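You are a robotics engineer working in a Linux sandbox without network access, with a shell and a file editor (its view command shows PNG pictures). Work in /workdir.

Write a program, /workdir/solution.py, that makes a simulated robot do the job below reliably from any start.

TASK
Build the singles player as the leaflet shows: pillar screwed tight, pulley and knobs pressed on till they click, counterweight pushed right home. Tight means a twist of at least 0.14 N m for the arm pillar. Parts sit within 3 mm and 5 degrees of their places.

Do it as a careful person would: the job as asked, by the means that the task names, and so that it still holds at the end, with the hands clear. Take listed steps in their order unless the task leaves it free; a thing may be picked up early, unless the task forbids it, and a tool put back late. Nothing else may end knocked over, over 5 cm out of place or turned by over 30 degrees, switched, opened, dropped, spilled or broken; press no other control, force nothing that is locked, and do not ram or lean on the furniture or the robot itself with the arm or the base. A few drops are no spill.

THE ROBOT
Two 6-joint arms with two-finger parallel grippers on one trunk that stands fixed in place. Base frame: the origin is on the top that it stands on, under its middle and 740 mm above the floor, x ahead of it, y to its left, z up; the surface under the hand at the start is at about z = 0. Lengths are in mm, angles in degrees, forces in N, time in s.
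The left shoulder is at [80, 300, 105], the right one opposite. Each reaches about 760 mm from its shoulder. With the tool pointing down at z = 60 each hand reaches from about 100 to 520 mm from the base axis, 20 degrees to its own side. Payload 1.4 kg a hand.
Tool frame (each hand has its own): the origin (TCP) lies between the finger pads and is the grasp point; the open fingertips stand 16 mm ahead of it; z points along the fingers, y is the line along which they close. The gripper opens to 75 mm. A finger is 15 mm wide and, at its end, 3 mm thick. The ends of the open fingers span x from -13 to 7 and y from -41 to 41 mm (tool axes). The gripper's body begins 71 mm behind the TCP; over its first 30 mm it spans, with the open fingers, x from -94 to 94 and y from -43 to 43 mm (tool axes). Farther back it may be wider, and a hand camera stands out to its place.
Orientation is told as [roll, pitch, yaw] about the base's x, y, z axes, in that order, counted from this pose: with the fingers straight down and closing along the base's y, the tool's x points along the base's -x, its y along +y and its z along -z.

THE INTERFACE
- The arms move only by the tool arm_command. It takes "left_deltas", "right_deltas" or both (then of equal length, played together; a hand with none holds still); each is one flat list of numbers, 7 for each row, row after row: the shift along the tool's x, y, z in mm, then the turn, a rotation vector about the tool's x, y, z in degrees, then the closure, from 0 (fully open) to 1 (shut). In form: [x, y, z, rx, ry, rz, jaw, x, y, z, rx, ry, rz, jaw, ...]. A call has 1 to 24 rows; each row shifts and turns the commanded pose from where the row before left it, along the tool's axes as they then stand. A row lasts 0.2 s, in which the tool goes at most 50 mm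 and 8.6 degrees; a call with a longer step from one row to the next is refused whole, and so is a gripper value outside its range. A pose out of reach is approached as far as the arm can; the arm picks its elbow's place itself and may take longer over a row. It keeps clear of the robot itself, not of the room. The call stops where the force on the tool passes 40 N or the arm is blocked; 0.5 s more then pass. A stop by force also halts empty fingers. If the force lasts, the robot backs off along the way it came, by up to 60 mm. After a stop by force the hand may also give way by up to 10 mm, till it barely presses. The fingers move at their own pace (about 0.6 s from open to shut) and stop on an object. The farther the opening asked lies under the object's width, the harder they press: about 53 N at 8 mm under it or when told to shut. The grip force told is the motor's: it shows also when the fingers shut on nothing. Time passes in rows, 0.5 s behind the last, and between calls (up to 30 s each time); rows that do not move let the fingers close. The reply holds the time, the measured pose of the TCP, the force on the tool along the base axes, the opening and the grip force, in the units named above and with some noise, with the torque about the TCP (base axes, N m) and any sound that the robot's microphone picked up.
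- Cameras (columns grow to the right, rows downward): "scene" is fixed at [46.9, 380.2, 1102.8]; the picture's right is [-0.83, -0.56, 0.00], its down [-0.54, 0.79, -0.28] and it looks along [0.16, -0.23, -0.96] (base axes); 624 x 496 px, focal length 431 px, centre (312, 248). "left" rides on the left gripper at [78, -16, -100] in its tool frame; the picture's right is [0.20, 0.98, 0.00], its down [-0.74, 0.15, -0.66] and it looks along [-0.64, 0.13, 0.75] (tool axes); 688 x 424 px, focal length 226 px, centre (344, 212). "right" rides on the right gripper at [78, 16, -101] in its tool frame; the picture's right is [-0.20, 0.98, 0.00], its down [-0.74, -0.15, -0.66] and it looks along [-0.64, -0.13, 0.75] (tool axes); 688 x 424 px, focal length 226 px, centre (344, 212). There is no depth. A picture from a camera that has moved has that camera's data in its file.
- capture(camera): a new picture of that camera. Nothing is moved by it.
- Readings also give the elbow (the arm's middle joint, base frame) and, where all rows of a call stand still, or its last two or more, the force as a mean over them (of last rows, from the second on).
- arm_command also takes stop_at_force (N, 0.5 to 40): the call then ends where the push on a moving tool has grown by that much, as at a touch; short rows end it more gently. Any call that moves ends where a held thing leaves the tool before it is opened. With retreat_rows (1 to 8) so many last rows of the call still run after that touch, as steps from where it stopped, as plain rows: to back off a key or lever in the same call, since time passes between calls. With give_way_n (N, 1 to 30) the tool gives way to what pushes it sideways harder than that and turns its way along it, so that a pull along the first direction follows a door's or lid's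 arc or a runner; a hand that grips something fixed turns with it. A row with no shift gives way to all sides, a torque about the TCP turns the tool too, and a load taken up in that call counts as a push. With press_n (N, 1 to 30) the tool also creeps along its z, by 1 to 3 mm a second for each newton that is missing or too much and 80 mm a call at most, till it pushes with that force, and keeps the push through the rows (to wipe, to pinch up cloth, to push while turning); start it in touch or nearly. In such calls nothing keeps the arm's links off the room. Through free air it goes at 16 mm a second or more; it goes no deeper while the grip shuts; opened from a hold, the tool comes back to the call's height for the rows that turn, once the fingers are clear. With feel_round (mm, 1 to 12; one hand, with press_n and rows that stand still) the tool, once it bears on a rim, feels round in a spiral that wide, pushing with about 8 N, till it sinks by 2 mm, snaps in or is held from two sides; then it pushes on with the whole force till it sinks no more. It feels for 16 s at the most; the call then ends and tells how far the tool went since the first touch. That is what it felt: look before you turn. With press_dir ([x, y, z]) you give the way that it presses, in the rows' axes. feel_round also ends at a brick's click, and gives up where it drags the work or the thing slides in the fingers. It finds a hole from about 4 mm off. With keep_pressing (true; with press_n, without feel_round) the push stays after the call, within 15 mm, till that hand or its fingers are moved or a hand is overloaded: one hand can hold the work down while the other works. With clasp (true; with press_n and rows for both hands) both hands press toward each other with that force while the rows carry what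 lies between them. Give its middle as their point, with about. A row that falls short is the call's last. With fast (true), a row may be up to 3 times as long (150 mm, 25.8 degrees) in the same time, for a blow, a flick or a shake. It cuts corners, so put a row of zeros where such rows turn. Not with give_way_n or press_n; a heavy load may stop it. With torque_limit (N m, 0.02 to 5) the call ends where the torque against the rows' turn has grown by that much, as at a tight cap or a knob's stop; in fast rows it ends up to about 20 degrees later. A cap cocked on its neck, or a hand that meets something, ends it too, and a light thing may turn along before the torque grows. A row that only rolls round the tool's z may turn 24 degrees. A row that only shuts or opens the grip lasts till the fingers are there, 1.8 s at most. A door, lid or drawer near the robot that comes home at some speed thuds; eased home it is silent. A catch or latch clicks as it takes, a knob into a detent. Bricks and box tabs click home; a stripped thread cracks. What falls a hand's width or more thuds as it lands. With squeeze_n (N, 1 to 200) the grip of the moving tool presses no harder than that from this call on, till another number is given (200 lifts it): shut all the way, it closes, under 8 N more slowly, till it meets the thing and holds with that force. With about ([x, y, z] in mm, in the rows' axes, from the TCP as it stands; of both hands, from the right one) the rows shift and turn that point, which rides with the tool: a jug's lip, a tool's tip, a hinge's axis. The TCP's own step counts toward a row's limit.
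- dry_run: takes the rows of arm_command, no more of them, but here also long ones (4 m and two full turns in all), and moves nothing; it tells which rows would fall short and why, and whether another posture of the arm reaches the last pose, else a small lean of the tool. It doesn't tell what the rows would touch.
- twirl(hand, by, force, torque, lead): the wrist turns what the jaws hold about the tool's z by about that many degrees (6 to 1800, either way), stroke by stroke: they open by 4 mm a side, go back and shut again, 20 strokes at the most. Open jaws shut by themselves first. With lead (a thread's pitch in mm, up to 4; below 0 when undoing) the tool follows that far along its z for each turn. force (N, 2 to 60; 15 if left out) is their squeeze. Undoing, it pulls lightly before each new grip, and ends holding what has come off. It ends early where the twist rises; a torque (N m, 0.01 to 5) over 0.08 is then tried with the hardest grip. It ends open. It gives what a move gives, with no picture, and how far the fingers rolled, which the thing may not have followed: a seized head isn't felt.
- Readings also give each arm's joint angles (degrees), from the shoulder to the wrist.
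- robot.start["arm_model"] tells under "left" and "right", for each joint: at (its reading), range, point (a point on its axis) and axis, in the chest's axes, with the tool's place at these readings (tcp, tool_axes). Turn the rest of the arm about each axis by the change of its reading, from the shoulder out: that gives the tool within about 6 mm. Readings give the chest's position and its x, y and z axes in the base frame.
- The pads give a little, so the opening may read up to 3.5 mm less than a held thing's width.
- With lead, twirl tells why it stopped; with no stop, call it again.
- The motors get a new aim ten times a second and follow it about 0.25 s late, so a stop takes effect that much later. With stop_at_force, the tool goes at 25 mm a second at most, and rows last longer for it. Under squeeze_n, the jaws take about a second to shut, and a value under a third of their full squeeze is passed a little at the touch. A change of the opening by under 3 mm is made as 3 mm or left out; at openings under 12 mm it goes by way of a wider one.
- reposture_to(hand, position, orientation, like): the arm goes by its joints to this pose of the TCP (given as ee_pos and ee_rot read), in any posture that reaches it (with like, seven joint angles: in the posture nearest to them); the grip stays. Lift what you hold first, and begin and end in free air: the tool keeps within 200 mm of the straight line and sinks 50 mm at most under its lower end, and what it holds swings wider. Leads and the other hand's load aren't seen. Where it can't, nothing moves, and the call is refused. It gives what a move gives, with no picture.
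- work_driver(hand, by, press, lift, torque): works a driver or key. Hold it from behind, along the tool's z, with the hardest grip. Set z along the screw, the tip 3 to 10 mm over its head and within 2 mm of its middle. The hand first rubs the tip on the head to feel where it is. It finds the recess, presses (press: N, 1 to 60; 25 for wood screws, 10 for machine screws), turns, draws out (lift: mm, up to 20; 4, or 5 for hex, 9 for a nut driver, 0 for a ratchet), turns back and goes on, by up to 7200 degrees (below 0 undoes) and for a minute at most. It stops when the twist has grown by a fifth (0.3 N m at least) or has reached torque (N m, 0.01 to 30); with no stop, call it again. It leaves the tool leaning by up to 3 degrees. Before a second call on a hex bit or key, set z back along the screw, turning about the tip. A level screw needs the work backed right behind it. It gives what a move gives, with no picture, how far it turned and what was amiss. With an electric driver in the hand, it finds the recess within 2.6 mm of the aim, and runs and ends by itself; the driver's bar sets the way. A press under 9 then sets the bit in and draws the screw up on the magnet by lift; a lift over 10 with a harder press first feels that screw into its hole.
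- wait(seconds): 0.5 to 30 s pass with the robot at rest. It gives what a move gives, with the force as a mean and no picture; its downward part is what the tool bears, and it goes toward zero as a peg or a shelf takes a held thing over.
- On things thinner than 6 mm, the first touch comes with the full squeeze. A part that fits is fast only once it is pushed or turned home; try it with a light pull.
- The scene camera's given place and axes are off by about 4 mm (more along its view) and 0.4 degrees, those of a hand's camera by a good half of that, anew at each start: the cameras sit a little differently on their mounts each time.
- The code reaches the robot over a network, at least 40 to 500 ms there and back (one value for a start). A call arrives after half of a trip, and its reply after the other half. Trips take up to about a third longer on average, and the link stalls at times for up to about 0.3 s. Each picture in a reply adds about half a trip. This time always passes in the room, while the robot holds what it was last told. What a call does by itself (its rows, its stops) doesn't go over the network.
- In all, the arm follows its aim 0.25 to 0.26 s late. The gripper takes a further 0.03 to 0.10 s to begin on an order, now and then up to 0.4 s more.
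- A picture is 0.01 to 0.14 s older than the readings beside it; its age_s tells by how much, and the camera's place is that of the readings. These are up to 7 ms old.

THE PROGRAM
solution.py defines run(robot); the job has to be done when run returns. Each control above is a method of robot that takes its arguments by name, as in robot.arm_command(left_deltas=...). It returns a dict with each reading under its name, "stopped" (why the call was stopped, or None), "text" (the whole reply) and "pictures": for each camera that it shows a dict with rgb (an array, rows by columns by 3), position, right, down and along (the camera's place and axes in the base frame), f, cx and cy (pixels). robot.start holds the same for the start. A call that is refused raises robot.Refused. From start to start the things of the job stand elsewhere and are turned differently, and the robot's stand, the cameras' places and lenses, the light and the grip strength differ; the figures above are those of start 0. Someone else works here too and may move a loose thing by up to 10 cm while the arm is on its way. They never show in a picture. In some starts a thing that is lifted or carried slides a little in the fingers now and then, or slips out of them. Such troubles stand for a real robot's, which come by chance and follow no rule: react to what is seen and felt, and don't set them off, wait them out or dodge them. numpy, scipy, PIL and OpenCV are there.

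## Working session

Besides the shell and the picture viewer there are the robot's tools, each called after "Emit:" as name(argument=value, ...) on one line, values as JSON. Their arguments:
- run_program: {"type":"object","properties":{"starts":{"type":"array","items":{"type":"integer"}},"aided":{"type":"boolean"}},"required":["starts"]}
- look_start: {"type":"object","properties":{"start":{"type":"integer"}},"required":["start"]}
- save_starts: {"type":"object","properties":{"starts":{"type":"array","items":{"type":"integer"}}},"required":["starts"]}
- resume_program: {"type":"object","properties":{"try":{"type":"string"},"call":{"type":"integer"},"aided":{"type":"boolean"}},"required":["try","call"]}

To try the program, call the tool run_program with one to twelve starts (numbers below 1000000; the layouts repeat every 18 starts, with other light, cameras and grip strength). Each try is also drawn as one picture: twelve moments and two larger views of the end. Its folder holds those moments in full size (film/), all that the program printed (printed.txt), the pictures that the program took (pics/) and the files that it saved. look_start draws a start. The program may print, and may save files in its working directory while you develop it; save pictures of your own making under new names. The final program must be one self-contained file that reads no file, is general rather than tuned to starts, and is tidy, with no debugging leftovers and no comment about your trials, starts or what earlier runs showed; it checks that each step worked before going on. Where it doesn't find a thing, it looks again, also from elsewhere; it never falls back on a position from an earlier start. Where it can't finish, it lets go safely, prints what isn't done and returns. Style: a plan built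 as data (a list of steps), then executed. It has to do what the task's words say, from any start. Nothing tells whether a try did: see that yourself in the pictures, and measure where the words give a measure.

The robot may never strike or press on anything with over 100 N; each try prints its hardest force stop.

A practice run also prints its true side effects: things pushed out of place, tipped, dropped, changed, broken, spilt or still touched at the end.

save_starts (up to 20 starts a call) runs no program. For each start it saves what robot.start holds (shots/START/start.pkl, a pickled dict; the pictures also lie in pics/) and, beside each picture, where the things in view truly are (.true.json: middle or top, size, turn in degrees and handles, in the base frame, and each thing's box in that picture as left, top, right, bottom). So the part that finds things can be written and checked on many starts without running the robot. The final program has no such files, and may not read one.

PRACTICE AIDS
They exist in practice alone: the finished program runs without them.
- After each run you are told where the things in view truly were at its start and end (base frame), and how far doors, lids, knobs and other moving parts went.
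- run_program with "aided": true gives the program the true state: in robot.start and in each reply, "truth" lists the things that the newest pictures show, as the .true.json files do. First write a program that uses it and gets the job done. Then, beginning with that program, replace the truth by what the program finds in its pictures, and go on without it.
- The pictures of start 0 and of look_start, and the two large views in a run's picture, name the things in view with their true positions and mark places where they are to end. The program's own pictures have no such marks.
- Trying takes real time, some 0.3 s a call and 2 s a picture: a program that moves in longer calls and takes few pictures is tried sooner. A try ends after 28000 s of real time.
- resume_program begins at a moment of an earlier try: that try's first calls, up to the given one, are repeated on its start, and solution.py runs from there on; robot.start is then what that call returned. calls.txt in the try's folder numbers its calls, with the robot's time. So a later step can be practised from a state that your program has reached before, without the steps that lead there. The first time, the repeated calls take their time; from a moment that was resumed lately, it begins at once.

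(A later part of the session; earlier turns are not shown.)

View /workdir/dev/v.png

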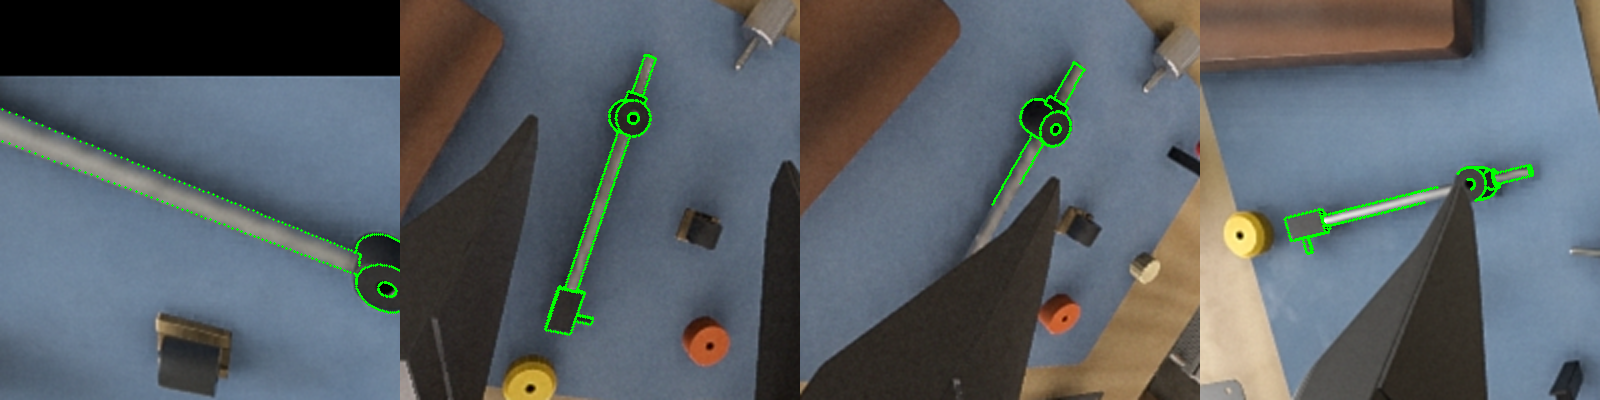

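```bash
cd /workdir && wc -l src/*.py dev/*.py && cat build.sh && cat src/a_geom.py src/b_kit.py
```

```text
   255 src/a_geom.py
   125 src/b_kit.py
   150 src/c_sight.py
   303 src/d_arm.py
   283 src/e_cell.py
   156 src/f_find.py
   173 src/g_plan.py
   208 src/h_job.py
    37 dev/ba.py
    10 dev/crop.py
    14 dev/d1.py
    13 dev/d2.py
    11 dev/d3.py
    42 dev/d4.py
    16 dev/d5.py
    10 dev/d6.py
    11 dev/d7.py
    18 dev/d8.py
    11 dev/d9.py
    19 dev/dt.py
    20 dev/dv.py
    76 dev/hook.py
    22 dev/k1.py
    15 dev/k2.py
    37 dev/k3.py
    35 dev/kin.py
     8 dev/lg.py
    30 dev/lib0.py
    73 dev/lib1.py
     1 dev/opt.py
    30 dev/pv.py
    13 dev/rect.py
     9 dev/rp.py
    13 dev/s1.py
    11 dev/s10.py
     4 dev/s2.py
    10 dev/s3.py
    13 dev/s4.py
    20 dev/s5.py
    16 dev/s6.py
    14 dev/s7.py
     4 dev/s8.py
    23 dev/s9.py
    13 dev/sheet.py
  1653 dev/sol.py
  1729 dev/solh.py
    20 dev/survey.py
    10 dev/t1.py
    48 dev/t10.py
    53 dev/t11.py
    12 dev/t2.py
    15 dev/t3.py
    19 dev/t4.py
    39 dev/t5.py
    29 dev/t6.py
    27 dev/t7.py
    12 dev/t8.py
    25 dev/t9.py
   139 dev/vis1.py
    24 dev/x1.py
    14 dev/x2.py
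    67 dev/x3.py
    28 dev/x4.py
    14 dev/x5.py
  6352 total
#!/bin/bash
# usage: build.sh [dev add-on files]
cd /workdir; cat src/[a-z]_*.py > dev/sol.py; cat dev/sol.py "$@" > solution.py; cat dev/sol.py dev/hook.py > dev/solh.py; python3 -m py_compile solution.py; wc -l dev/sol.py
"""Builds the singles player from its kit, with two soft arms that work by sight and feel.

The arms first calibrate themselves on the plinth and the mat and find the parts by fitting
models to their pictures. Then they work through PLAN, one part after the other.
Lengths are in mm and angles in degrees; a pose is a 4 x 4 matrix.
"""
import copy
import itertools
import re
from collections import namedtuple
from dataclasses import dataclass

import cv2
import numpy as np
from scipy.optimize import least_squares
from scipy.spatial import ConvexHull
from scipy.spatial.transform import Rotation


class Trouble(Exception):
    """A move did not work out as it was meant to."""


# ---------------------------------------------------------------- poses and solids

EYE = np.eye(4)
UP = np.array([0., 0., 1.])


def shift(x=0., y=0., z=0.):
    T = EYE.copy()
    T[:3, 3] = x, y, z
    return T


def turn(i, j, angle):
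    T = EYE.copy()
    T[i, i] = T[j, j] = np.cos(np.radians(angle))
    T[j, i] = np.sin(np.radians(angle))
    T[i, j] = -T[j, i]
    return T


def rx(angle):
    return turn(1, 2, angle)


def ry(angle):
    return turn(2, 0, angle)


def rz(angle):
    return turn(0, 1, angle)


def twist(v):
    """The pose that a shift and a rotation vector make."""
    T = shift(*v[:3])
    T[:3, :3] = cv2.Rodrigues(np.radians(np.asarray(v[3:], float)))[0]
    return T


def untwist(T):
    w = np.array([T[2, 1] - T[1, 2], T[0, 2] - T[2, 0], T[1, 0] - T[0, 1]]) / 2
    sine = norm(w)
    angle = np.degrees(np.arctan2(sine, (np.trace(T) - 2) / 2))
    return np.r_[T[:3, 3], w * angle / max(sine, 1e-12)]


def inv(T):
    out = EYE.copy()
    out[:3, :3] = T[:3, :3].T
    out[:3, 3] = -T[:3, 3] @ T[:3, :3]
    return out


def move(T, points):
    return np.asarray(points) @ T[:3, :3].T + T[:3, 3]


def unmove(T, points):
    return (points - T[:3, 3]) @ T[:3, :3]


def norm(v):
    return np.sqrt(np.sum(np.square(v), axis=-1))


def unit(v):
    return v / np.maximum(norm(v), 1e-12)[..., None]


def angle_between(a, b):
    return np.degrees(np.arccos(np.clip(unit(a) @ unit(b), -1, 1)))


def heading(v):
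    return np.degrees(np.arctan2(v[1], v[0]))


def levelled(X, z):
    """The pose X set upright at height z."""
    return shift(X[0, 3], X[1, 3], z) @ rz(heading(X[:, 0]))


def dotted(lines, step):
    """Points along straight lines, and the lines' direction at each."""
    points, ways = [np.zeros((0, 3))], [np.zeros((0, 3))]
    for a, b in lines:
        a, b = np.asarray(a, float), np.asarray(b, float)
        n = max(1, int(norm(b - a) / step))
        points.append(a + (np.arange(n)[:, None] + .5) / n * (b - a))
        ways.append(np.tile(unit(b - a), (n, 1)))
    return np.vstack(points), np.vstack(ways)


def circle(radius, z, n):
    a = np.arange(n) * 2 * np.pi / n
    return np.c_[radius * np.cos(a), radius * np.sin(a), z + 0 * a]


class Solid:
    """A convex body, or a ring if it has a bore along its own z; `at` places it."""

    def __init__(self, corners, at=EYE, bore=0., colour=None):
        corners = np.asarray(corners, float)
        hull = ConvexHull(corners)
        self.at, self.bore, self.colour = at, bore, colour
        self.corners = corners[hull.vertices]
        self.planes = hull.equations[np.unique(hull.equations.round(3), axis=0, return_index=True)[1]]
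        self.middle = (corners.min(0) + corners.max(0)) / 2
        self.radius = norm(corners - self.middle).max()
        creases = [corners[np.delete(face, k)] for i, face in enumerate(hull.simplices)
                   for k, j in enumerate(hull.neighbors[i])
                   if i < j and hull.equations[i, :3] @ hull.equations[j, :3] < .999]
        self.dots = np.vstack([self.corners, dotted(creases, max(3.5, self.radius / 12))[0]])
        self.rims = dotted([], 1)

    def moved(self, T):
        other = copy.copy(self)
        other.at = T @ self.at
        return other

    def gap(self, points):
        """How far each point lies outside, at least."""
        p = unmove(self.at, points)
        gaps = (p @ self.planes[:, :3].T + self.planes[:, 3]).max(-1)
        return np.maximum(gaps, self.bore - norm(p[..., :2])) if self.bore else gaps

    def hides(self, eye, points, grow=0.):
        """Which points this body screens from the eye."""
        eye = unmove(self.at, eye)
        rays = unmove(self.at, points) - eye
        far = norm(rays)
        rays /= far[:, None]
        to = self.middle - eye
        near = np.flatnonzero(to @ to - (rays @ to) ** 2 < (self.radius + grow) ** 2)
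        hidden = np.zeros(len(points), bool)
        if len(near):
            rays = rays[near]
            slope = rays @ self.planes[:, :3].T
            meet = (grow - .05 - self.planes[:, :3] @ eye - self.planes[:, 3]) / (slope + 1e-12)
            enter = np.where(slope < 0, meet, 0).max(1)
            leave = np.minimum(np.where(slope >= 0, meet, 1e9).min(1), far[near] - .3)
            widest = np.maximum(*(norm((eye + rays * t[:, None])[:, :2]) for t in (enter, leave)))
            hidden[near] = (enter < leave) & (widest >= self.bore - grow)
        return hidden

    def limbs(self, eye):
        """The lines of the outline that depend on where it is seen from."""
        return []

    def edges(self, eye):
        points, ways = dotted(self.limbs(unmove(self.at, eye)), 1.2)
        return (move(self.at, np.vstack([self.rims[0], points])),
                np.vstack([self.rims[1], ways]) @ self.at[:3, :3].T)


class Lathe(Solid):
    """A turned body, given by (radius, z) pairs; marks are further circles that show."""

    def __init__(self, profile, marks=(), **more):
        widest = max(r for r, _ in profile)
        sides = 12 if widest < 5 else 24 if widest < 50 else 48
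        super().__init__(np.vstack([circle(r, z, sides) for r, z in profile]), **more)
        self.profile = profile
        rims = np.vstack([circle(r, z, int(14 + 24 * np.sqrt(max(r - 2, 0)))) for r, z in [*profile, *marks]])
        self.rims = rims, unit(np.cross(UP, rims))
        if self.bore:
            self.dots = np.vstack([self.dots, *(circle(self.bore, z, 48) for _, z in profile)])

    def limbs(self, eye):
        lines = []
        for (r0, z0), (r1, z1) in zip(self.profile, self.profile[1:]):
            cosine = (r0 + (r1 - r0) * (eye[2] - z0) / (z1 - z0)) / max(norm(eye[:2]), 1e-6)
            if abs(cosine) < 1 and z1 - z0 > 2.5:
                for side in (1, -1):
                    T = rz(heading(eye) + side * np.degrees(np.arccos(cosine)))
                    lines.append(move(T, [(r0, 0, z0), (r1, 0, z1)]))
        return lines


class Box(Solid):
    """A box whose upright edges may be rounded; marks are further lines that show."""

    def __init__(self, low, high, rounded=0., marks=(), step=1.2, **more):
        (x0, y0, z0), (x1, y1, z1) = low, high
        self.rounded, self.span = rounded, (z0, z1)
        self.posts = np.array([(x1, y1), (x0, y1), (x0, y0), (x1, y0)]) - rounded * np.array(
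            [(1, 1), (-1, 1), (-1, -1), (1, -1)])
        ring = [post + rounded * np.array([np.cos(a), np.sin(a)]) for i, post in enumerate(self.posts)
                for a in (i + np.linspace(0, 1, 4 if rounded else 1)) * np.pi / 2]
        super().__init__([(*p, z) for p in ring for z in self.span], **more)
        lines = [((*a, z), (*b, z)) for a, b in zip(ring, ring[1:] + ring[:1]) for z in self.span]
        uprights = [] if rounded else [((*p, z0), (*p, z1)) for p in ring]
        self.rims = dotted([*lines, *uprights, *marks], step)

    def limbs(self, eye):
        lines = []
        for (i, post), side in itertools.product(enumerate(self.posts if self.rounded else []), (1, -1)):
            away = eye[:2] - post
            a = np.radians(heading(away)) + side * np.arccos(min(1, self.rounded / norm(away)))
            if (a - i * np.pi / 2) % (2 * np.pi) < np.pi / 2:
                lines.append([(*(post + self.rounded * np.array([np.cos(a), np.sin(a)])), z) for z in self.span])
        return lines


def placed(solids, T):
    return [solid.moved(T) for solid in solids]


def dots_of(solids):
    return np.vstack([move(solid.at, solid.dots) for solid in solids])


class Obstacles:
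    """Solids that stand on the table, gathered for quick questions about the room between them."""

    def __init__(self, solids):
        self.solids = solids
        self.middles = np.array([move(s.at, s.middle) for s in solids])
        self.radii = np.array([s.radius for s in solids])
        self.dots = [move(s.at, s.dots) for s in solids]

    def room(self, movers, enough, hopeless=0.):
        """The least gap to the moving solids; it counts no further than `enough`."""
        least = enough
        for mover in movers:
            dots, middle = move(mover.at, mover.dots), move(mover.at, mover.middle)
            for i in np.flatnonzero(mover.gap(self.middles) - self.radii < least):
                if self.solids[i].gap(middle) - mover.radius < least:
                    least = min(least, self.solids[i].gap(dots).min(), mover.gap(self.dots[i]).min())
                    if least < hopeless:
                        return least
        return least


# ---------------------------------------------------------------- the kit and the leaflet's steps

MAT_TOP, CRADLE_BED, PLINTH_TOP = 8., 11., 46.
TABLE_END = 600.    # how far the table reaches to either side of the mat's middle
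SPINDLE, IDLER_POST, MOTOR = shift(-38.1, 5.1), shift(-68.8, 36), shift(-87.2, 54.4)
STUD, SOCKET = shift(100.3, 58.3), shift(100.4, -32)
VOLUME_SHAFT, SPEED_SHAFT = shift(45, -84.1), shift(-112.2, -86.3)


def rod(radius, z0, z1, **more):
    return Lathe([(radius, z0), (radius, z1)], **more)


def drum(radius, height, chamfer, marks=(), **more):
    return Lathe([(radius - chamfer, 0), (radius, chamfer), (radius, height - chamfer), (radius - chamfer, height)],
                 marks, **more)


def ring(radius, bore, height, **more):
    return rod(radius, 0, height, bore=bore, marks=[(bore, 0), (bore, height)], **more)


def frame(x, y, z):
    corners = [(x, y, z), (-x, y, z), (-x, -y, z), (x, -y, z)]
    return list(zip(corners, corners[1:] + corners[:1]))


PLINTH = [Box((-135, -107.9, -30.4), (135, 107.9, 0), 7.5, step=3, colour='brown'),
          rod(3.5, 0, 46.5, at=SPINDLE), rod(3, 0, 18.3, at=IDLER_POST),
          rod(2.5, 0, 12.5, at=MOTOR), rod(7.6, 0, 1, at=MOTOR),
          rod(4.1, 0, 12.8, at=STUD), rod(16, 0, 1.1, at=STUD),
          rod(3, 0, 9.9, at=VOLUME_SHAFT), rod(3, 0, 10, at=SPEED_SHAFT),
          Box((-12.2, -10.25, 0), (12.2, 10.25, 11.7), 2, frame(8.4, 6.3, 11.7), at=SOCKET)]
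MAT = [Box((-155, -410, -8), (155, 410, 0), 20, step=6, colour='blue')]
CRADLE = [Box((-14, -15, 0), (14, 15, 6), at=shift(y=-275))]
LEAFLET = [Solid([(x, y, z) for x, z in ((0, 0), (135, 265), (193, 0)) for y in (-210, 210)], colour='white')]
TABLE = Box((-70, -900, -40), (900, 900, 0), step=100)
STAND = [rod(49, 0, 45), rod(38, 45, 115), Solid(np.vstack([circle(24, 100, 8), circle(30, 650, 8) - (190, 0, 0)])),
         *(Box((23, y - 101, 0), (97, y + 101, 12), step=100) for y in (300, -300))]


@dataclass(eq=False)
class Part:
    """A loose part. Its own frame has z along its bore or post, and its foot at z = 0."""
    name: str
    solids: list            # the fingers take the first of them
    band: tuple             # the stretch of z where they may take it
    folds: int = 0          # how many ways round it fits; 0 for any
    sides: tuple = ()       # if it is not round: the turns about z from which it can be taken
    two_faced: bool = False  # the same either way up
    spare: float = 1.7      # how far the fingertips stay above its underside

    def width(self, side):
        return np.ptp(move(rz(-side), self.solids[0].corners)[:, 1])

    def lowest(self, X):
        return min(move(X @ solid.at, solid.corners)[:, 2].min() for solid in self.solids)

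    def middle(self, X):
        return move(X, self.solids[0].middle)

    def attitudes(self):
        """The ways in which it may come to rest, upright first."""
        ways = [EYE, ry(90)] + [ry(180)] * (not self.two_faced) + [ry(-90), rx(90)] * bool(self.folds)
        extents = [np.ptp(dots_of(placed(self.solids, way)), axis=0) for way in ways]
        return [way for way, size in zip(ways, extents) if way is EYE or size[2] < 2.2 * size.min()]


ALONG_TUBE = shift(0, 0, 12) @ rx(-90)
BEARING = Part('brass bearing', [drum(14, 10, .8, [(4.2, 0), (4.2, 10)], colour='yellow')],
               (0, 10), two_faced=True)
HUB = Part('platter hub', [rod(26, 0, 10, marks=[(4, 0)], colour='black'),
                           Lathe([(15.1, 10), (15.1, 18.5), (13.6, 20)], [(3.7, 20)], colour='black')], (0, 10))
PULLEY = Part('motor pulley', [drum(8, 16, 1, [(3.3, 0)], colour='yellow')], (0, 16))
IDLER = Part('idler wheel', [rod(17, 0, 17, marks=[(3.4, 0), (3.4, 17)], colour='orange')], (0, 17), two_faced=True)
PLATTER = Part('spoked platter', [ring(24.9, 15.7, 10, colour='grey'), ring(86, 64.6, 10, colour='grey'),
                                  *(Box((24, -7.5, 1), (64.6, 7.5, 9), step=2.5, at=rz(a), colour='grey')
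                                    for a in (45, 135, 225, 315))],
               (0, 10), folds=4, sides=(0, 90, 180, 270), two_faced=True)
ADAPTER = Part('singles adapter', [Lathe([(18.5, 0), (18.5, 9.7), (15, 14)], [(3.5, 14), (3.7, 0)],
                                         colour='yellow')], (0, 10))
PILLAR = Part('arm pillar', [drum(12.7, 30, .5, [(4.5, 0)], colour='grey'),
                             Lathe([(3, 30), (3, 52.7), (1.8, 54)], colour='grey')], (6, 30))
REST = Part('arm rest', [Box((-8, -5.9, 0), (8, 5.9, 39.4), colour='black'),
                         *(Box((x, -5.9, 39.4), (x + 2.4, 5.9, 48.5), colour='black') for x in (-8, 5.6))],
            (18, 39), folds=2, sides=(0, 90, 180, 270))
TONE_ARM = Part('tone arm', [rod(11.4, 0, 22, marks=[(3.4, 22)], colour='black'),
                             rod(4.25, -124.8, -11, at=ALONG_TUBE, colour='grey'),
                             rod(6.5, 10, 15.6, at=ALONG_TUBE, colour='black'),
                             rod(3.7, 15.6, 41.3, at=ALONG_TUBE, colour='grey'),
                             Box((-8.9, -156.3, 13), (8.9, -124.8, 16.6), colour='black'),
                             Box((-6.4, -154.2, 0), (6.4, -133.5, 13), colour='red'),
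                             Box((8.9, -146.4, 14.6), (21.1, -141.7, 15.8), colour='black')],
                (0, 22), folds=1, sides=(90, 270, 65, 115, 245, 295))
WEIGHT = Part('counterweight', [rod(12, 0, 18.3, marks=[(5.6, 0), (5.6, 18.3)], colour='black')],
              (0, 18), two_faced=True, spare=6)
VOLUME_KNOB = Part('volume knob', [rod(14.1, 0, 18, marks=[(4, 0)], colour='cream')], (0, 18))
SPEED_KNOB = Part('speed knob', [rod(10.2, 0, 18, marks=[(4, 0)], colour='red')], (0, 18))


@dataclass(eq=False)
class Step:
    part: Part
    how: str            # 'slip' on, 'press' on, 'click' on, 'screw' on, or 'push' on from behind
    seat: np.ndarray    # where it ends, in the plinth's frame
    travel: float       # how far it slides along its own z from the first touch to its seat


PLAN = [
    Step(BEARING, 'press', SPINDLE, 48),
    Step(HUB, 'slip', SPINDLE @ shift(z=10), 38),
    Step(PULLEY, 'click', MOTOR @ shift(z=2), 12),
    Step(IDLER, 'slip', IDLER_POST, 20),
    Step(PLATTER, 'slip', SPINDLE @ shift(z=20), 10),
    Step(ADAPTER, 'slip', SPINDLE @ shift(z=30), 18),
    Step(PILLAR, 'screw', STUD @ shift(z=2), 12),
    Step(REST, 'slip', SOCKET, 12),
    Step(TONE_ARM, 'slip', STUD @ shift(z=32), 24),
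    Step(WEIGHT, 'push', STUD @ shift(z=32) @ ALONG_TUBE @ shift(z=15.6), 26),
    Step(VOLUME_KNOB, 'click', VOLUME_SHAFT, 11.5),
    Step(SPEED_KNOB, 'click', SPEED_SHAFT, 11.5),
]
PARTS = [step.part for step in PLAN]
```

```bash
cd /workdir && cat src/c_sight.py
```

```text
# ---------------------------------------------------------------- pictures and model fitting

COARSE = (7, 5, 3.5, 2.3, 1.5, 1, .7, .6)       # how far off, in pixels, an edge is looked for, round by round
FINE = COARSE[2:]

# Colours as log(red / green), log(blue / green) and log(brightness / the table's), with how far each strays.
COLOURS = {'table': ((.15, -.37, 0), (.05, .09, .4)),
           'blue': ((-.17, .15, -.1), (.06, .06, .4)),
           'brown': ((.42, -.3, -.7), (.09, .12, .5)),
           'white': ((0, -.03, .45), (.04, .06, .3)),
           'grey': ((0, 0, .05), (.04, .06, .3)),
           'black': ((0, .02, -1.1), (.07, .1, .45)),
           'red': ((1.2, -.05, -.3), (.35, .2, .4)),
           'orange': ((.7, -.6, 0), (.15, .2, .35)),
           'yellow': ((.2, -1.3, -.1), (.1, .4, .55)),
           'cream': ((.05, -.27, .35), (.03, .06, .2))}
NAMES = list(COLOURS)
MISTAKEN = {('grey', 'white'): 1, ('grey', 'cream'): .3, ('grey', 'black'): .2, ('cream', 'white'): .7,
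            ('black', 'grey'): .2, ('red', 'orange'): .3, ('orange', 'red'): .3}    # true colour, seen colour
LIKENESS = np.array([[MISTAKEN.get((true, seen), true == seen) for true in NAMES] for seen in NAMES], np.float32)


def colour_names(rgb):
    """The nearest of COLOURS for each pixel, once the table has set the white balance."""
    r, g, b = np.log(cv2.GaussianBlur(rgb.astype(np.float32), (0, 0), .6) + 4).transpose(2, 0, 1)
    tones = np.dstack([r - g, b - g, np.log(rgb.mean(2, dtype=np.float32) + 4)])
    wood = (abs(tones[..., 0] - .15) < .14) & (abs(tones[..., 1] + .38) < .17) & (tones[..., 2] > 4.3)
    usual = np.median(tones[wood], axis=0) - COLOURS['table'][0] if wood.sum() > 2000 else (0, 0, 4.9)
    tones -= np.float32(usual)
    return np.argmin([np.square((tones - np.float32(mean)) / np.float32(stray)).sum(2) + 2 * np.log(stray).sum()
                      for mean, stray in COLOURS.values()], axis=0).astype(np.uint8)


class View:
    """A picture with its camera's pose and the parts of the robot that screen it."""

    def __init__(self, picture):
        self.rgb = picture['rgb']
        self.lab = cv2.cvtColor(self.rgb.astype(np.float32) / 255, cv2.COLOR_RGB2Lab)
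        self.focal, self.centre = picture['f'], np.array([picture['cx'], picture['cy']]) - .5
        self.size = np.array(self.rgb.shape[1::-1])
        self.T = shift(*picture['position'])
        self.T[:3, :3] = Rotation.from_matrix(np.c_[picture['right'], picture['down'], picture['along']]).as_matrix()
        self.names = colour_names(self.rgb)
        self.screens = []

    @property
    def eye(self):
        return self.T[:3, 3]

    def pixels(self, points):
        p = unmove(self.T, points)
        return self.centre + self.focal * p[..., :2] / np.maximum(p[..., 2:], 1e-3)

    def rays(self, pixels):
        flat = (pixels - self.centre) / self.focal
        return np.concatenate([flat, np.ones_like(flat[..., :1])], -1) @ self.T[:3, :3].T

    def sees(self, points, screens=(), own=()):
        pixels = self.pixels(points)
        seen = np.flatnonzero(((pixels > 3) & (pixels < self.size - 4)).all(1))
        for solids, grow in ((own, 0), (self.screens, 1.5), (screens, 1.)):
            for solid in solids:
                seen = seen[~solid.hides(self.eye, points[seen], grow)]
        return np.isin(np.arange(len(points)), seen)

    def evidence(self, colour, against, stride):
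        """Far points behind a grid of pixels, with +1 where the colour shows and -1 where it plainly doesn't."""
        v, u = np.mgrid[stride // 2:self.size[1]:stride, stride // 2:self.size[0]:stride].reshape(2, -1)
        names = self.names[v, u]
        votes = 1. * (names == NAMES.index(colour)) - np.isin(names, [NAMES.index(name) for name in against])
        far = self.eye + 3000 * self.rays(np.c_[u, v])
        on_table = TABLE.hides(self.eye, far) | (colour == 'white')
        keep = (votes != 0) & on_table & self.sees(self.eye + (far - self.eye) * .3)
        return far[keep], votes[keep]

    def steps(self, pixels, along, across, reach):
        """Where the colour steps, looking across an edge from each pixel, and how much each step counts."""
        offsets = np.arange(-reach - 1, reach + 1.01, .5)
        grid = (pixels[:, None, None] + offsets[:, None, None] * across[:, None, None]
                + np.array([-1, 0, 1])[:, None] * along[:, None, None]).astype(np.float32).reshape(len(pixels), -1, 2)
        colours = cv2.remap(self.lab, grid[..., 0], grid[..., 1], cv2.INTER_CUBIC, borderMode=cv2.BORDER_REPLICATE)
        colours = colours.reshape(len(pixels), -1, 3, 3).mean(2)
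        slope = norm((colours[:, 2:] - colours[:, :-2]) * (1, 1.5, 1.5))
        before, here, after = slope[:, :-2], slope[:, 1:-1], slope[:, 2:]
        peak = (here >= before) & (here > after) & (here > 1.5)
        where = offsets[2:-2] + peak * .25 * (before - after) / np.minimum(before - 2 * here + after, -1e-6)
        return where, peak * here ** 2.5 / (here ** 2 + 36)


@dataclass
class Fit:
    pose: np.ndarray
    support: float      # the share of the model's visible edges that the pictures show
    count: int          # how many points of its edges were in view
    info: np.ndarray    # how firmly the pictures fix the pose


def fit(views, solids, X, spread, about=None, rounds=COARSE, screens=(), swell=1e-4):
    """Moves a model from the pose X till its edges lie on those in the pictures.

    `spread` tells how far it may shift and turn along the axes of the frame `about`,
    and `swell` by what share the thing may look larger or smaller than its model.
    """
    about = shift(*move(X, solids[0].middle)) if about is None else about
    prior, total, change = np.diag(1 / np.square([*spread, swell])), np.zeros(7), np.zeros(7)
    for blur in rounds:
        found, model = [], placed(solids, X)
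        for view in views:
            points, ways = (np.vstack(a) for a in zip(*(solid.edges(view.eye) for solid in model)))
            seen = view.sees(points, screens, model)
            if seen.sum() < 5:
                continue
            points, pixels = points[seen], view.pixels(points[seen])
            along = unit(view.pixels(points + .1 * ways[seen]) - pixels)
            across = np.c_[-along[:, 1], along[:, 0]]
            p = unmove(view.T, points)
            pull = np.c_[across, -(across * p[:, :2]).sum(1) / p[:, 2]] * view.focal / p[:, 2:]
            pull = pull @ view.T[:3, :3].T
            growth = (pull * (points - move(X, solids[0].middle))).sum(1)
            pull = pull @ about[:3, :3]
            found.append((np.c_[pull, np.radians(np.cross(unmove(about, points), pull)), growth],
                          *view.steps(pixels, along, across, np.ceil(2.5 * blur))))
        if not found:
            return Fit(X, 0., 0, np.zeros((6, 6)))
        J, where, worth = (np.vstack(a) for a in zip(*found))
        change[:6] = 0
        for _ in range(4):
            weights = worth * np.exp(-.5 * np.square((where - (J @ change)[:, None]) / blur))
            mass = weights.sum(1)
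            sure = mass / (mass + .5)
            weighted = J.T * sure / (4 * blur ** 2)
            misses = (weights * where).sum(1) / (mass + 1e-9)
            change = np.linalg.solve(weighted @ J + prior, weighted @ misses - prior @ total)
        total[:6] += change[:6]
        X = about @ twist(change[:6]) @ inv(about) @ X
    return Fit(X, sure.mean(), len(sure), (weighted @ J)[:6, :6])


def best_of(score, start, spread, rounds=9, tries=50):
    """Where the score is highest, by a shrinking random search."""
    random = np.random.default_rng(0)
    best, spread = np.array([start], float), np.array(spread, float)
    for _ in range(rounds):
        guesses = np.vstack([best, best.mean(0) + spread * random.normal(size=(tries, len(spread)))])
        best = guesses[np.argsort([-score(guess) for guess in guesses])[:8]]
        spread = .4 * spread + .6 * best.std(0)
    return best[0]
```

```bash
cd /workdir && cat src/d_arm.py
```

```text
# ---------------------------------------------------------------- the arms

LOW = np.array([-148., -88, 2, -88, 2, -118])
HIGH = np.array([173., 118, 175, 88, 178, 118])
PLAY = np.array([.3, .7, .47, .34, .35, .4])       # how far friction lets each joint trail its command
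STIFFNESS = np.array([80., 80, 80, 10, 10, 10])    # of the joints, in N m a radian
# How an arm differs from its readings: joint offsets, the sag of three joints, the shift and tilt of its foot.
USUAL_ERRORS = np.array([0, 0, .2, 0, 0, 0, .43, .13, .45, 0, 0, 0, -.1, -.7])
ERROR_SPREAD = np.array([1, 1, 1, 4, 3, 3, .2, .25, .3, 15, 10, 5, .5, .6])
PARKED = np.array([-50., -25, 100, 75, 90, 0])
FLEX = .2           # mm a newton that the arm bends without its readings telling
OPEN = 75.
GRIPPER = shift(-44, 0, -166.3) @ ry(180)

FINGER = np.array([(7.5, 0, 15.5), (-4, 0, 15.5), (-18, 0, 0), (-45, 0, -36), (-60, 0, -65), (8, 0, -65),
                   (7.5, 3, 15.5), (-4, 3, 15.5), (7.5, 7.6, -10), (8, 25, -55), (8, 25, -70), (-60, 25, -65)])
FINGERS = [Solid(FINGER * (1, side, 1)) for side in (1, -1)]
HAND = [Box((-94, -50, -105), (10, 50, -68), step=50), Box((-82, -38, -205), (-6, 38, -105), step=50)]
CAMERA_BODY = np.array([(x, y, z) for x in (62, 94) for y in (-33, 1) for z in (-84, -120)]
                       + [(0, y, z) for y in (-10, 10) for z in (-118, -145)])
LINKS = [rod(50, -105, 45), Box((-36, -40, 30), (36, 40, 300), step=50),
         Solid([(x, y, z) for y in (-42, 42) for x, z in ((-38, -36), (-38, 96), (40, -36), (280, 25), (280, 96))]),
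         Solid([(x, y, z) for y in (-42, 42)
                for x, z in ((-40, -105), (-40, 30), (40, 30), (90, -36), (90, -110))])]

# Edges of the left gripper's two fingers that its camera sees, as from the finger's inner face.
FINGER_EDGES = {-1: [((6.8, -2.1, 14.7), (6, -7.1, -11.2)), ((6, -7.1, -11.2), (7.2, -24.5, -55.5)),
                     ((7.8, -24.7, -62.3), (8, -4.8, -62.3)), ((-3.1, .9, 13.6), (-21.1, .7, -10.3)),
                     ((-21.1, .7, -10.3), (-40.3, .7, -52.6))],
                1: [((6.7, 2.5, 14.7), (5.9, 7.7, -10)), ((5.9, 7.7, -10), (7.3, 23.4, -53.3)),
                    ((6.6, -.7, 14.1), (7.4, 2.6, -54.2)), ((-18.7, .5, .6), (-43.1, .5, -33.8)),
                    ((7.8, -29.9, -64.2), (7.8, 22.1, -64.1))]}


class Wires(Solid):
    """Lines that show in a picture but screen nothing."""

    def __init__(self, lines):
        self.at, self.rims = EYE, dotted(lines, 2.5)

    def hides(self, eye, points, grow=0.):
        return np.zeros(len(points), bool)


def fingers(width):
    return [finger.moved(shift(y=side * width / 2)) for finger, side in zip(FINGERS, (1, -1))]


def read_pose(position, orientation):
    return shift(*position) @ rz(orientation[2]) @ ry(orientation[1]) @ rx(orientation[0]) @ ry(180)


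class Arm:
    """One arm: its kinematics as read and as calibrated, and moves that allow for its soft joints."""

    def __init__(self, robot, name):
        self.robot, self.name, self.side = robot, name, 1 if name == 'left' else -1
        self.camera_body = Solid(CAMERA_BODY * (1, self.side, 1))
        self.errors = USUAL_ERRORS
        self.droop = np.zeros(6)        # the middle of each joint's play
        self.strain = np.zeros(6)       # how far the command leads each joint for the sake of a push
        self.jaw, self.heard = OPEN, ''
        self.take(robot.start)
        self.aim, self.home = self.frames(self.q)[-1], self.q
        self.rated_mount = self.mount = inv(self.aim) @ View(robot.start['pictures'][name]).T

    # Kinematics

    def frames(self, q):
        """The links' poses and the tool's, going by the readings alone."""
        foot = shift(60, 300 * self.side, 105) @ rz(-self.side * q[0])
        upper = foot @ shift(20) @ ry(q[1])
        fore = upper @ shift(z=264) @ ry(q[2] - 90)
        wrist = fore @ shift(245, 0, 60) @ ry(q[3] - 90)
        tool = wrist @ shift(z=-74) @ rx(self.side * (q[4] - 90)) @ rz(self.side * q[5]) @ GRIPPER
        return foot, upper, fore, wrist, tool

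    def joints(self, T):
        """The inverse of frames, or None beyond the arm's length."""
        T = T @ inv(GRIPPER)
        wrist = T[:3, 3] - (60, 300 * self.side, 105)
        azimuth = heading(wrist)
        M = rz(-azimuth) @ T
        pitch = np.arctan2(M[0, 2], M[2, 2])
        angles = self.elbow(norm(wrist[:2]) - 20 + 74 * np.sin(pitch), wrist[2] + 74 * np.cos(pitch))
        if angles is None:
            return None
        return np.array([-self.side * azimuth, *angles, np.degrees(pitch) - sum(angles) + 180,
                         90 - self.side * np.degrees(np.arcsin(M[1, 2])), self.side * heading(M[1, 1::-1])])

    @staticmethod
    def elbow(out, up):
        """The shoulder's and the elbow's angle that put the forearm's end there."""
        fore = np.hypot(245, 60)
        cosine = (out ** 2 + up ** 2 - 264 ** 2 - fore ** 2) / (2 * 264 * fore)
        if abs(cosine) > .99:
            return None
        bend = np.arccos(cosine)
        return np.degrees([np.arctan2(out, up) - np.arctan2(fore * np.sin(bend), 264 + fore * cosine),
                           bend + np.arctan2(60, 245)])

    def offsets(self, q, errors):
        """How far the joints truly stand from their readings."""
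        upper, fore, hand = np.radians(np.cumsum(q[1:4]) - (0, 90, 180))
        wrist = -1.04 * np.sin(hand)
        elbow = .1 * wrist + .44 * np.cos(fore) + .11 * np.sin(fore)
        return errors[:6] + np.r_[0, errors[6:9] * (elbow + .8 * np.sin(upper), elbow, wrist), 0, 0]

    def footing(self, errors):
        return shift(60, 300 * self.side) @ twist(np.r_[errors[9:], 0]) @ shift(-60, -300 * self.side)

    def tool(self, q=None, errors=None):
        """Where the tool truly is."""
        q, errors = self.q if q is None else q, self.errors if errors is None else errors
        return self.footing(errors) @ self.frames(q + self.offsets(q, errors))[-1]

    def solve(self, T, spare=1.5):
        """The readings at which the tool truly is at T, or None if that is too near a joint's limit."""
        true = self.joints(inv(self.footing(self.errors)) @ T)
        if true is None:
            return None
        q = true - self.offsets(true - self.errors[:6], self.errors)
        return q if (q > LOW + spare).all() and (q < HIGH - spare).all() else None

    def body(self, q=None, width=None):
        """The solids of the hand, and those of the links."""
        q = self.q if q is None else q
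        *links, tool = self.footing(self.errors) @ self.frames(q + self.offsets(q, self.errors))
        hand = placed([*fingers(self.width if width is None else width), *HAND, self.camera_body], tool)
        return hand, [link.moved(T) for link, T in zip(LINKS, links)]

    # Commands

    def take(self, reply):
        self.q = self.joints(read_pose(reply[self.name + '_ee_pos'], reply[self.name + '_ee_rot']))
        self.width, self.force = reply[self.name + '_width'], np.array(reply[self.name + '_force'])
        self.torque = np.array(reply[self.name + '_torque'])
        self.stopped, self.text = reply['stopped'], reply['text']
        self.heard += self.text

    def resign(self):
        """Gives up the commanded pose for the one that was reached, as the robot does after a stop."""
        self.aim, self.strain = self.frames(self.q)[-1], np.zeros(6)

    def send(self, aims, **options):
        """Commands these poses of the tool, in the readings' terms, one a row."""
        rows = []
        for aim in aims:
            step = untwist(inv(self.aim) @ aim)
            for left in range(int(max(norm(step[:3]) / 49, norm(step[3:]) / 8.4)) + 1, 0, -1):
                step = untwist(inv(self.aim) @ aim) / left
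                rows.append([*step, 1 - self.jaw / OPEN])
                self.aim = self.aim @ twist(step)
        for i in range(0, len(rows), 24):
            self.take(self.robot.arm_command(**{self.name + '_deltas': np.ravel(rows[i:i + 24]).tolist()}, **options))
            if self.stopped or 'out of reach' in self.text:
                self.resign() if self.stopped else self.recentre()
                return False
        return True

    def allows(self, path, last):
        """Whether the robot, which keeps well clear of itself, would go through the path's last postures."""
        picks = np.unique(np.linspace(0, len(path) - 1, 20).round().astype(int))
        aims = [self.aim, *(self.frames(path[i])[-1] for i in picks)]
        rows = [[*untwist(inv(a) @ b), 1 - self.jaw / OPEN] for a, b in zip(aims, aims[1:])]
        try:
            text = self.robot.dry_run(**{self.name + '_deltas': np.ravel(rows).tolist()})['text']
        except self.robot.Refused:
            return True
        short = re.search(r'short: row ([\d, ]+)', text)
        return not short or picks[int(re.findall(r'\d+', short[1])[-1]) - 1] < len(path) - last

    def cramped(self, q):
        """Whether the hand comes near the arm's own foot or the mast."""
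        hand, links = self.body(q, OPEN)
        return Obstacles(links[:2] + STAND[:3]).room(hand, 36, 36) < 36

    def drive(self, path, strain=None, **options):
        """Takes the joints along a path, leading each by its play and, in touch, by the strain that it is to bear."""
        lead, at = np.clip(self.joints(self.aim) - self.q + self.droop - self.strain, -PLAY, PLAY) - self.droop, self.q
        self.strain = np.zeros(6) if strain is None else strain
        way, run, aims = np.zeros(6), np.zeros(6), []
        for q in path:
            moving = abs(q - at) > .04
            now = np.where(moving, np.sign(q - at), way)
            run = np.where(now == way, run, 0) + moving * abs(q - at)
            lead = np.where(moving, now * PLAY - self.droop, lead)
            way, at = now, np.where(moving, q, at)
            aims.append(self.frames(np.clip(at + lead + self.strain, LOW + .2, HIGH - .2))[-1])
        done = self.send(aims, **options)
        if done and strain is None:
            self.droop += .4 * (run > .8) * (self.q - self.joints(self.aim) + way * PLAY - self.droop)
        return done

    def nudge(self, goal):
        """A small correction, made with the joints that can make it most exactly."""
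        now = self.tool()
        lead = self.joints(self.aim) - self.q + self.droop
        J = np.array([untwist(inv(now) @ self.tool(self.q + row)) for row in np.eye(6)]).T
        scale = np.array([1, 1, 1, .8, .8, .8])
        J, miss = J * scale[:, None], untwist(inv(now) @ goal) * scale
        best = None
        for used in itertools.product((0, 1), repeat=6):
            A = J * used
            change = np.linalg.solve(A.T @ A + .3 * np.eye(6), A.T @ miss)
            doubt = np.where(lead * np.sign(change) > .3 * PLAY, .1, .2)
            cost = np.square(miss - A @ change).sum() + np.square(A * doubt).sum()
            if best is None or cost < best[0]:
                best = cost, change
        way = np.sign(best[1])
        lead = np.where(way == 0, np.clip(lead, -.5 * PLAY, .5 * PLAY), way * np.maximum(lead * way, .65 * PLAY))
        return self.send([self.frames(np.clip(self.q + best[1] + lead - self.droop, LOW + .2, HIGH - .2))[-1]])

    def straight(self, goal, start=None, step=20.):
        """The joints' path for a straight move, or None if it leaves the arm's reach."""
        start = self.tool() if start is None else start
        v = untwist(inv(start) @ goal)
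        n = int(max(norm(v[:3]) / step, norm(v[3:]) / 5)) + 1
        path = [self.solve(start @ twist(v * t), .3) for t in np.r_[np.arange(1, n) / n, 1 - .2 / n, 1]]
        return None if any(q is None for q in path) else path

    def strain_for(self, force):
        """How far the command must lead each joint for the tool to push with that force."""
        levers = np.array([self.tool(self.q + row)[:3, 3] for row in np.eye(6)]) - self.tool()[:3, 3]
        return np.degrees(np.degrees(levers / 1000) @ force / STIFFNESS)

    def glide(self, goal, step=20., force=None):
        """Moves the tool straight to the goal, pushing there with the force if one is given."""
        path = self.straight(goal, step=step)
        if path is None:
            raise Trouble(f'the {self.name} arm cannot reach there')
        if not self.drive(path, None if force is None else self.strain_for(force)) and force is None:
            raise Trouble(f'the {self.name} arm was stopped: {self.stopped}')

    def settle(self, goal, within):
        """Corrects the tool's pose in free air till it is within so many mm of the goal."""
        for _ in range(5):
            miss = untwist(inv(goal) @ self.tool())
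            if norm(miss[:3]) < within and norm(miss[3:]) < 1.2:
                break
            if not self.nudge(goal):
                raise Trouble(f'the {self.name} arm was stopped: {self.stopped}')

    def push(self, goal, way, most, beyond=1.5):
        """Goes on along `way` till it is past the goal, hears a snap or pushes with `most`.

        The tool keeps the goal's orientation but follows whatever guides it sideways. Gives how far it stays short.
        """
        force, was, self.heard = 0., None, ''
        for _ in range(25):
            at = self.tool()[:3, 3]
            short = (goal[:3, 3] - at) @ way + FLEX * force
            if was is not None:
                force = max(0., force + .7 * (stride - was + short))
                if short < -beyond or force > most or self.stopped or self.snapped:
                    break
            stride, was = np.clip(short + 3, 5, 5 if was is None else 9), short
            self.glide(shift(*at + stride * way - goal[:3, 3]) @ goal, 4, force * way)
            self.trace(short, force)
        return short

    @property
    def snapped(self):
        return bool(re.search(r'heard:.*(snap|click)', self.heard))

    def ease(self):
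        """Ends a push where the tool stands."""
        self.drive([self.q] * 2, np.zeros(6))

    def recentre(self):
        """Makes the present pose the commanded one, after a call that has moved the command by itself."""
        roll, pitch, yaw = Rotation.from_matrix((self.frames(self.q)[-1] @ ry(180))[:3, :3]).as_euler('xyz', degrees=True)
        self.resign()
        self.take(self.robot.reposture_to(hand=self.name, position=self.aim[:3, 3].tolist(), orientation=[roll, pitch, yaw]))

    def grip(self, width, **options):
        self.jaw = float(np.clip(width, 0, OPEN))
        self.send([self.aim], **options)

    # The hand's camera

    def look(self, beside):
        view = View(self.robot.capture(camera=self.name)['pictures'][self.name])
        view.arm, view.q, view.width, view.beside = self, self.q, self.width, beside
        self.aim_view(view)
        return view

    def aim_view(self, view):
        hand, links = self.body(view.q, view.width)
        view.T, view.screens = self.tool(view.q) @ self.mount, hand[:-1] + links[:2] + view.beside

    def find_mount(self, views):
        """Measures how the camera sits on the hand, from the open fingers in its pictures."""
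        lines = [(np.array(line) + (0, side * OPEN / 2, 0)) * (1, self.side, 1)
                 for side, edges in FINGER_EDGES.items() for line in edges]
        views = [copy.copy(view) for view in views]
        for view in views:
            view.T, view.screens = self.rated_mount, []
        fits = [fit(views, [Wires(lines)], shift(x, y), (2.5, 2.5, 2.5, .2, .2, .2), self.rated_mount, FINE)
                for x in (-2.5, 2.5) for y in (-2, 2)]
        self.mount = inv(max(fits, key=lambda f: f.support).pose) @ self.rated_mount
```

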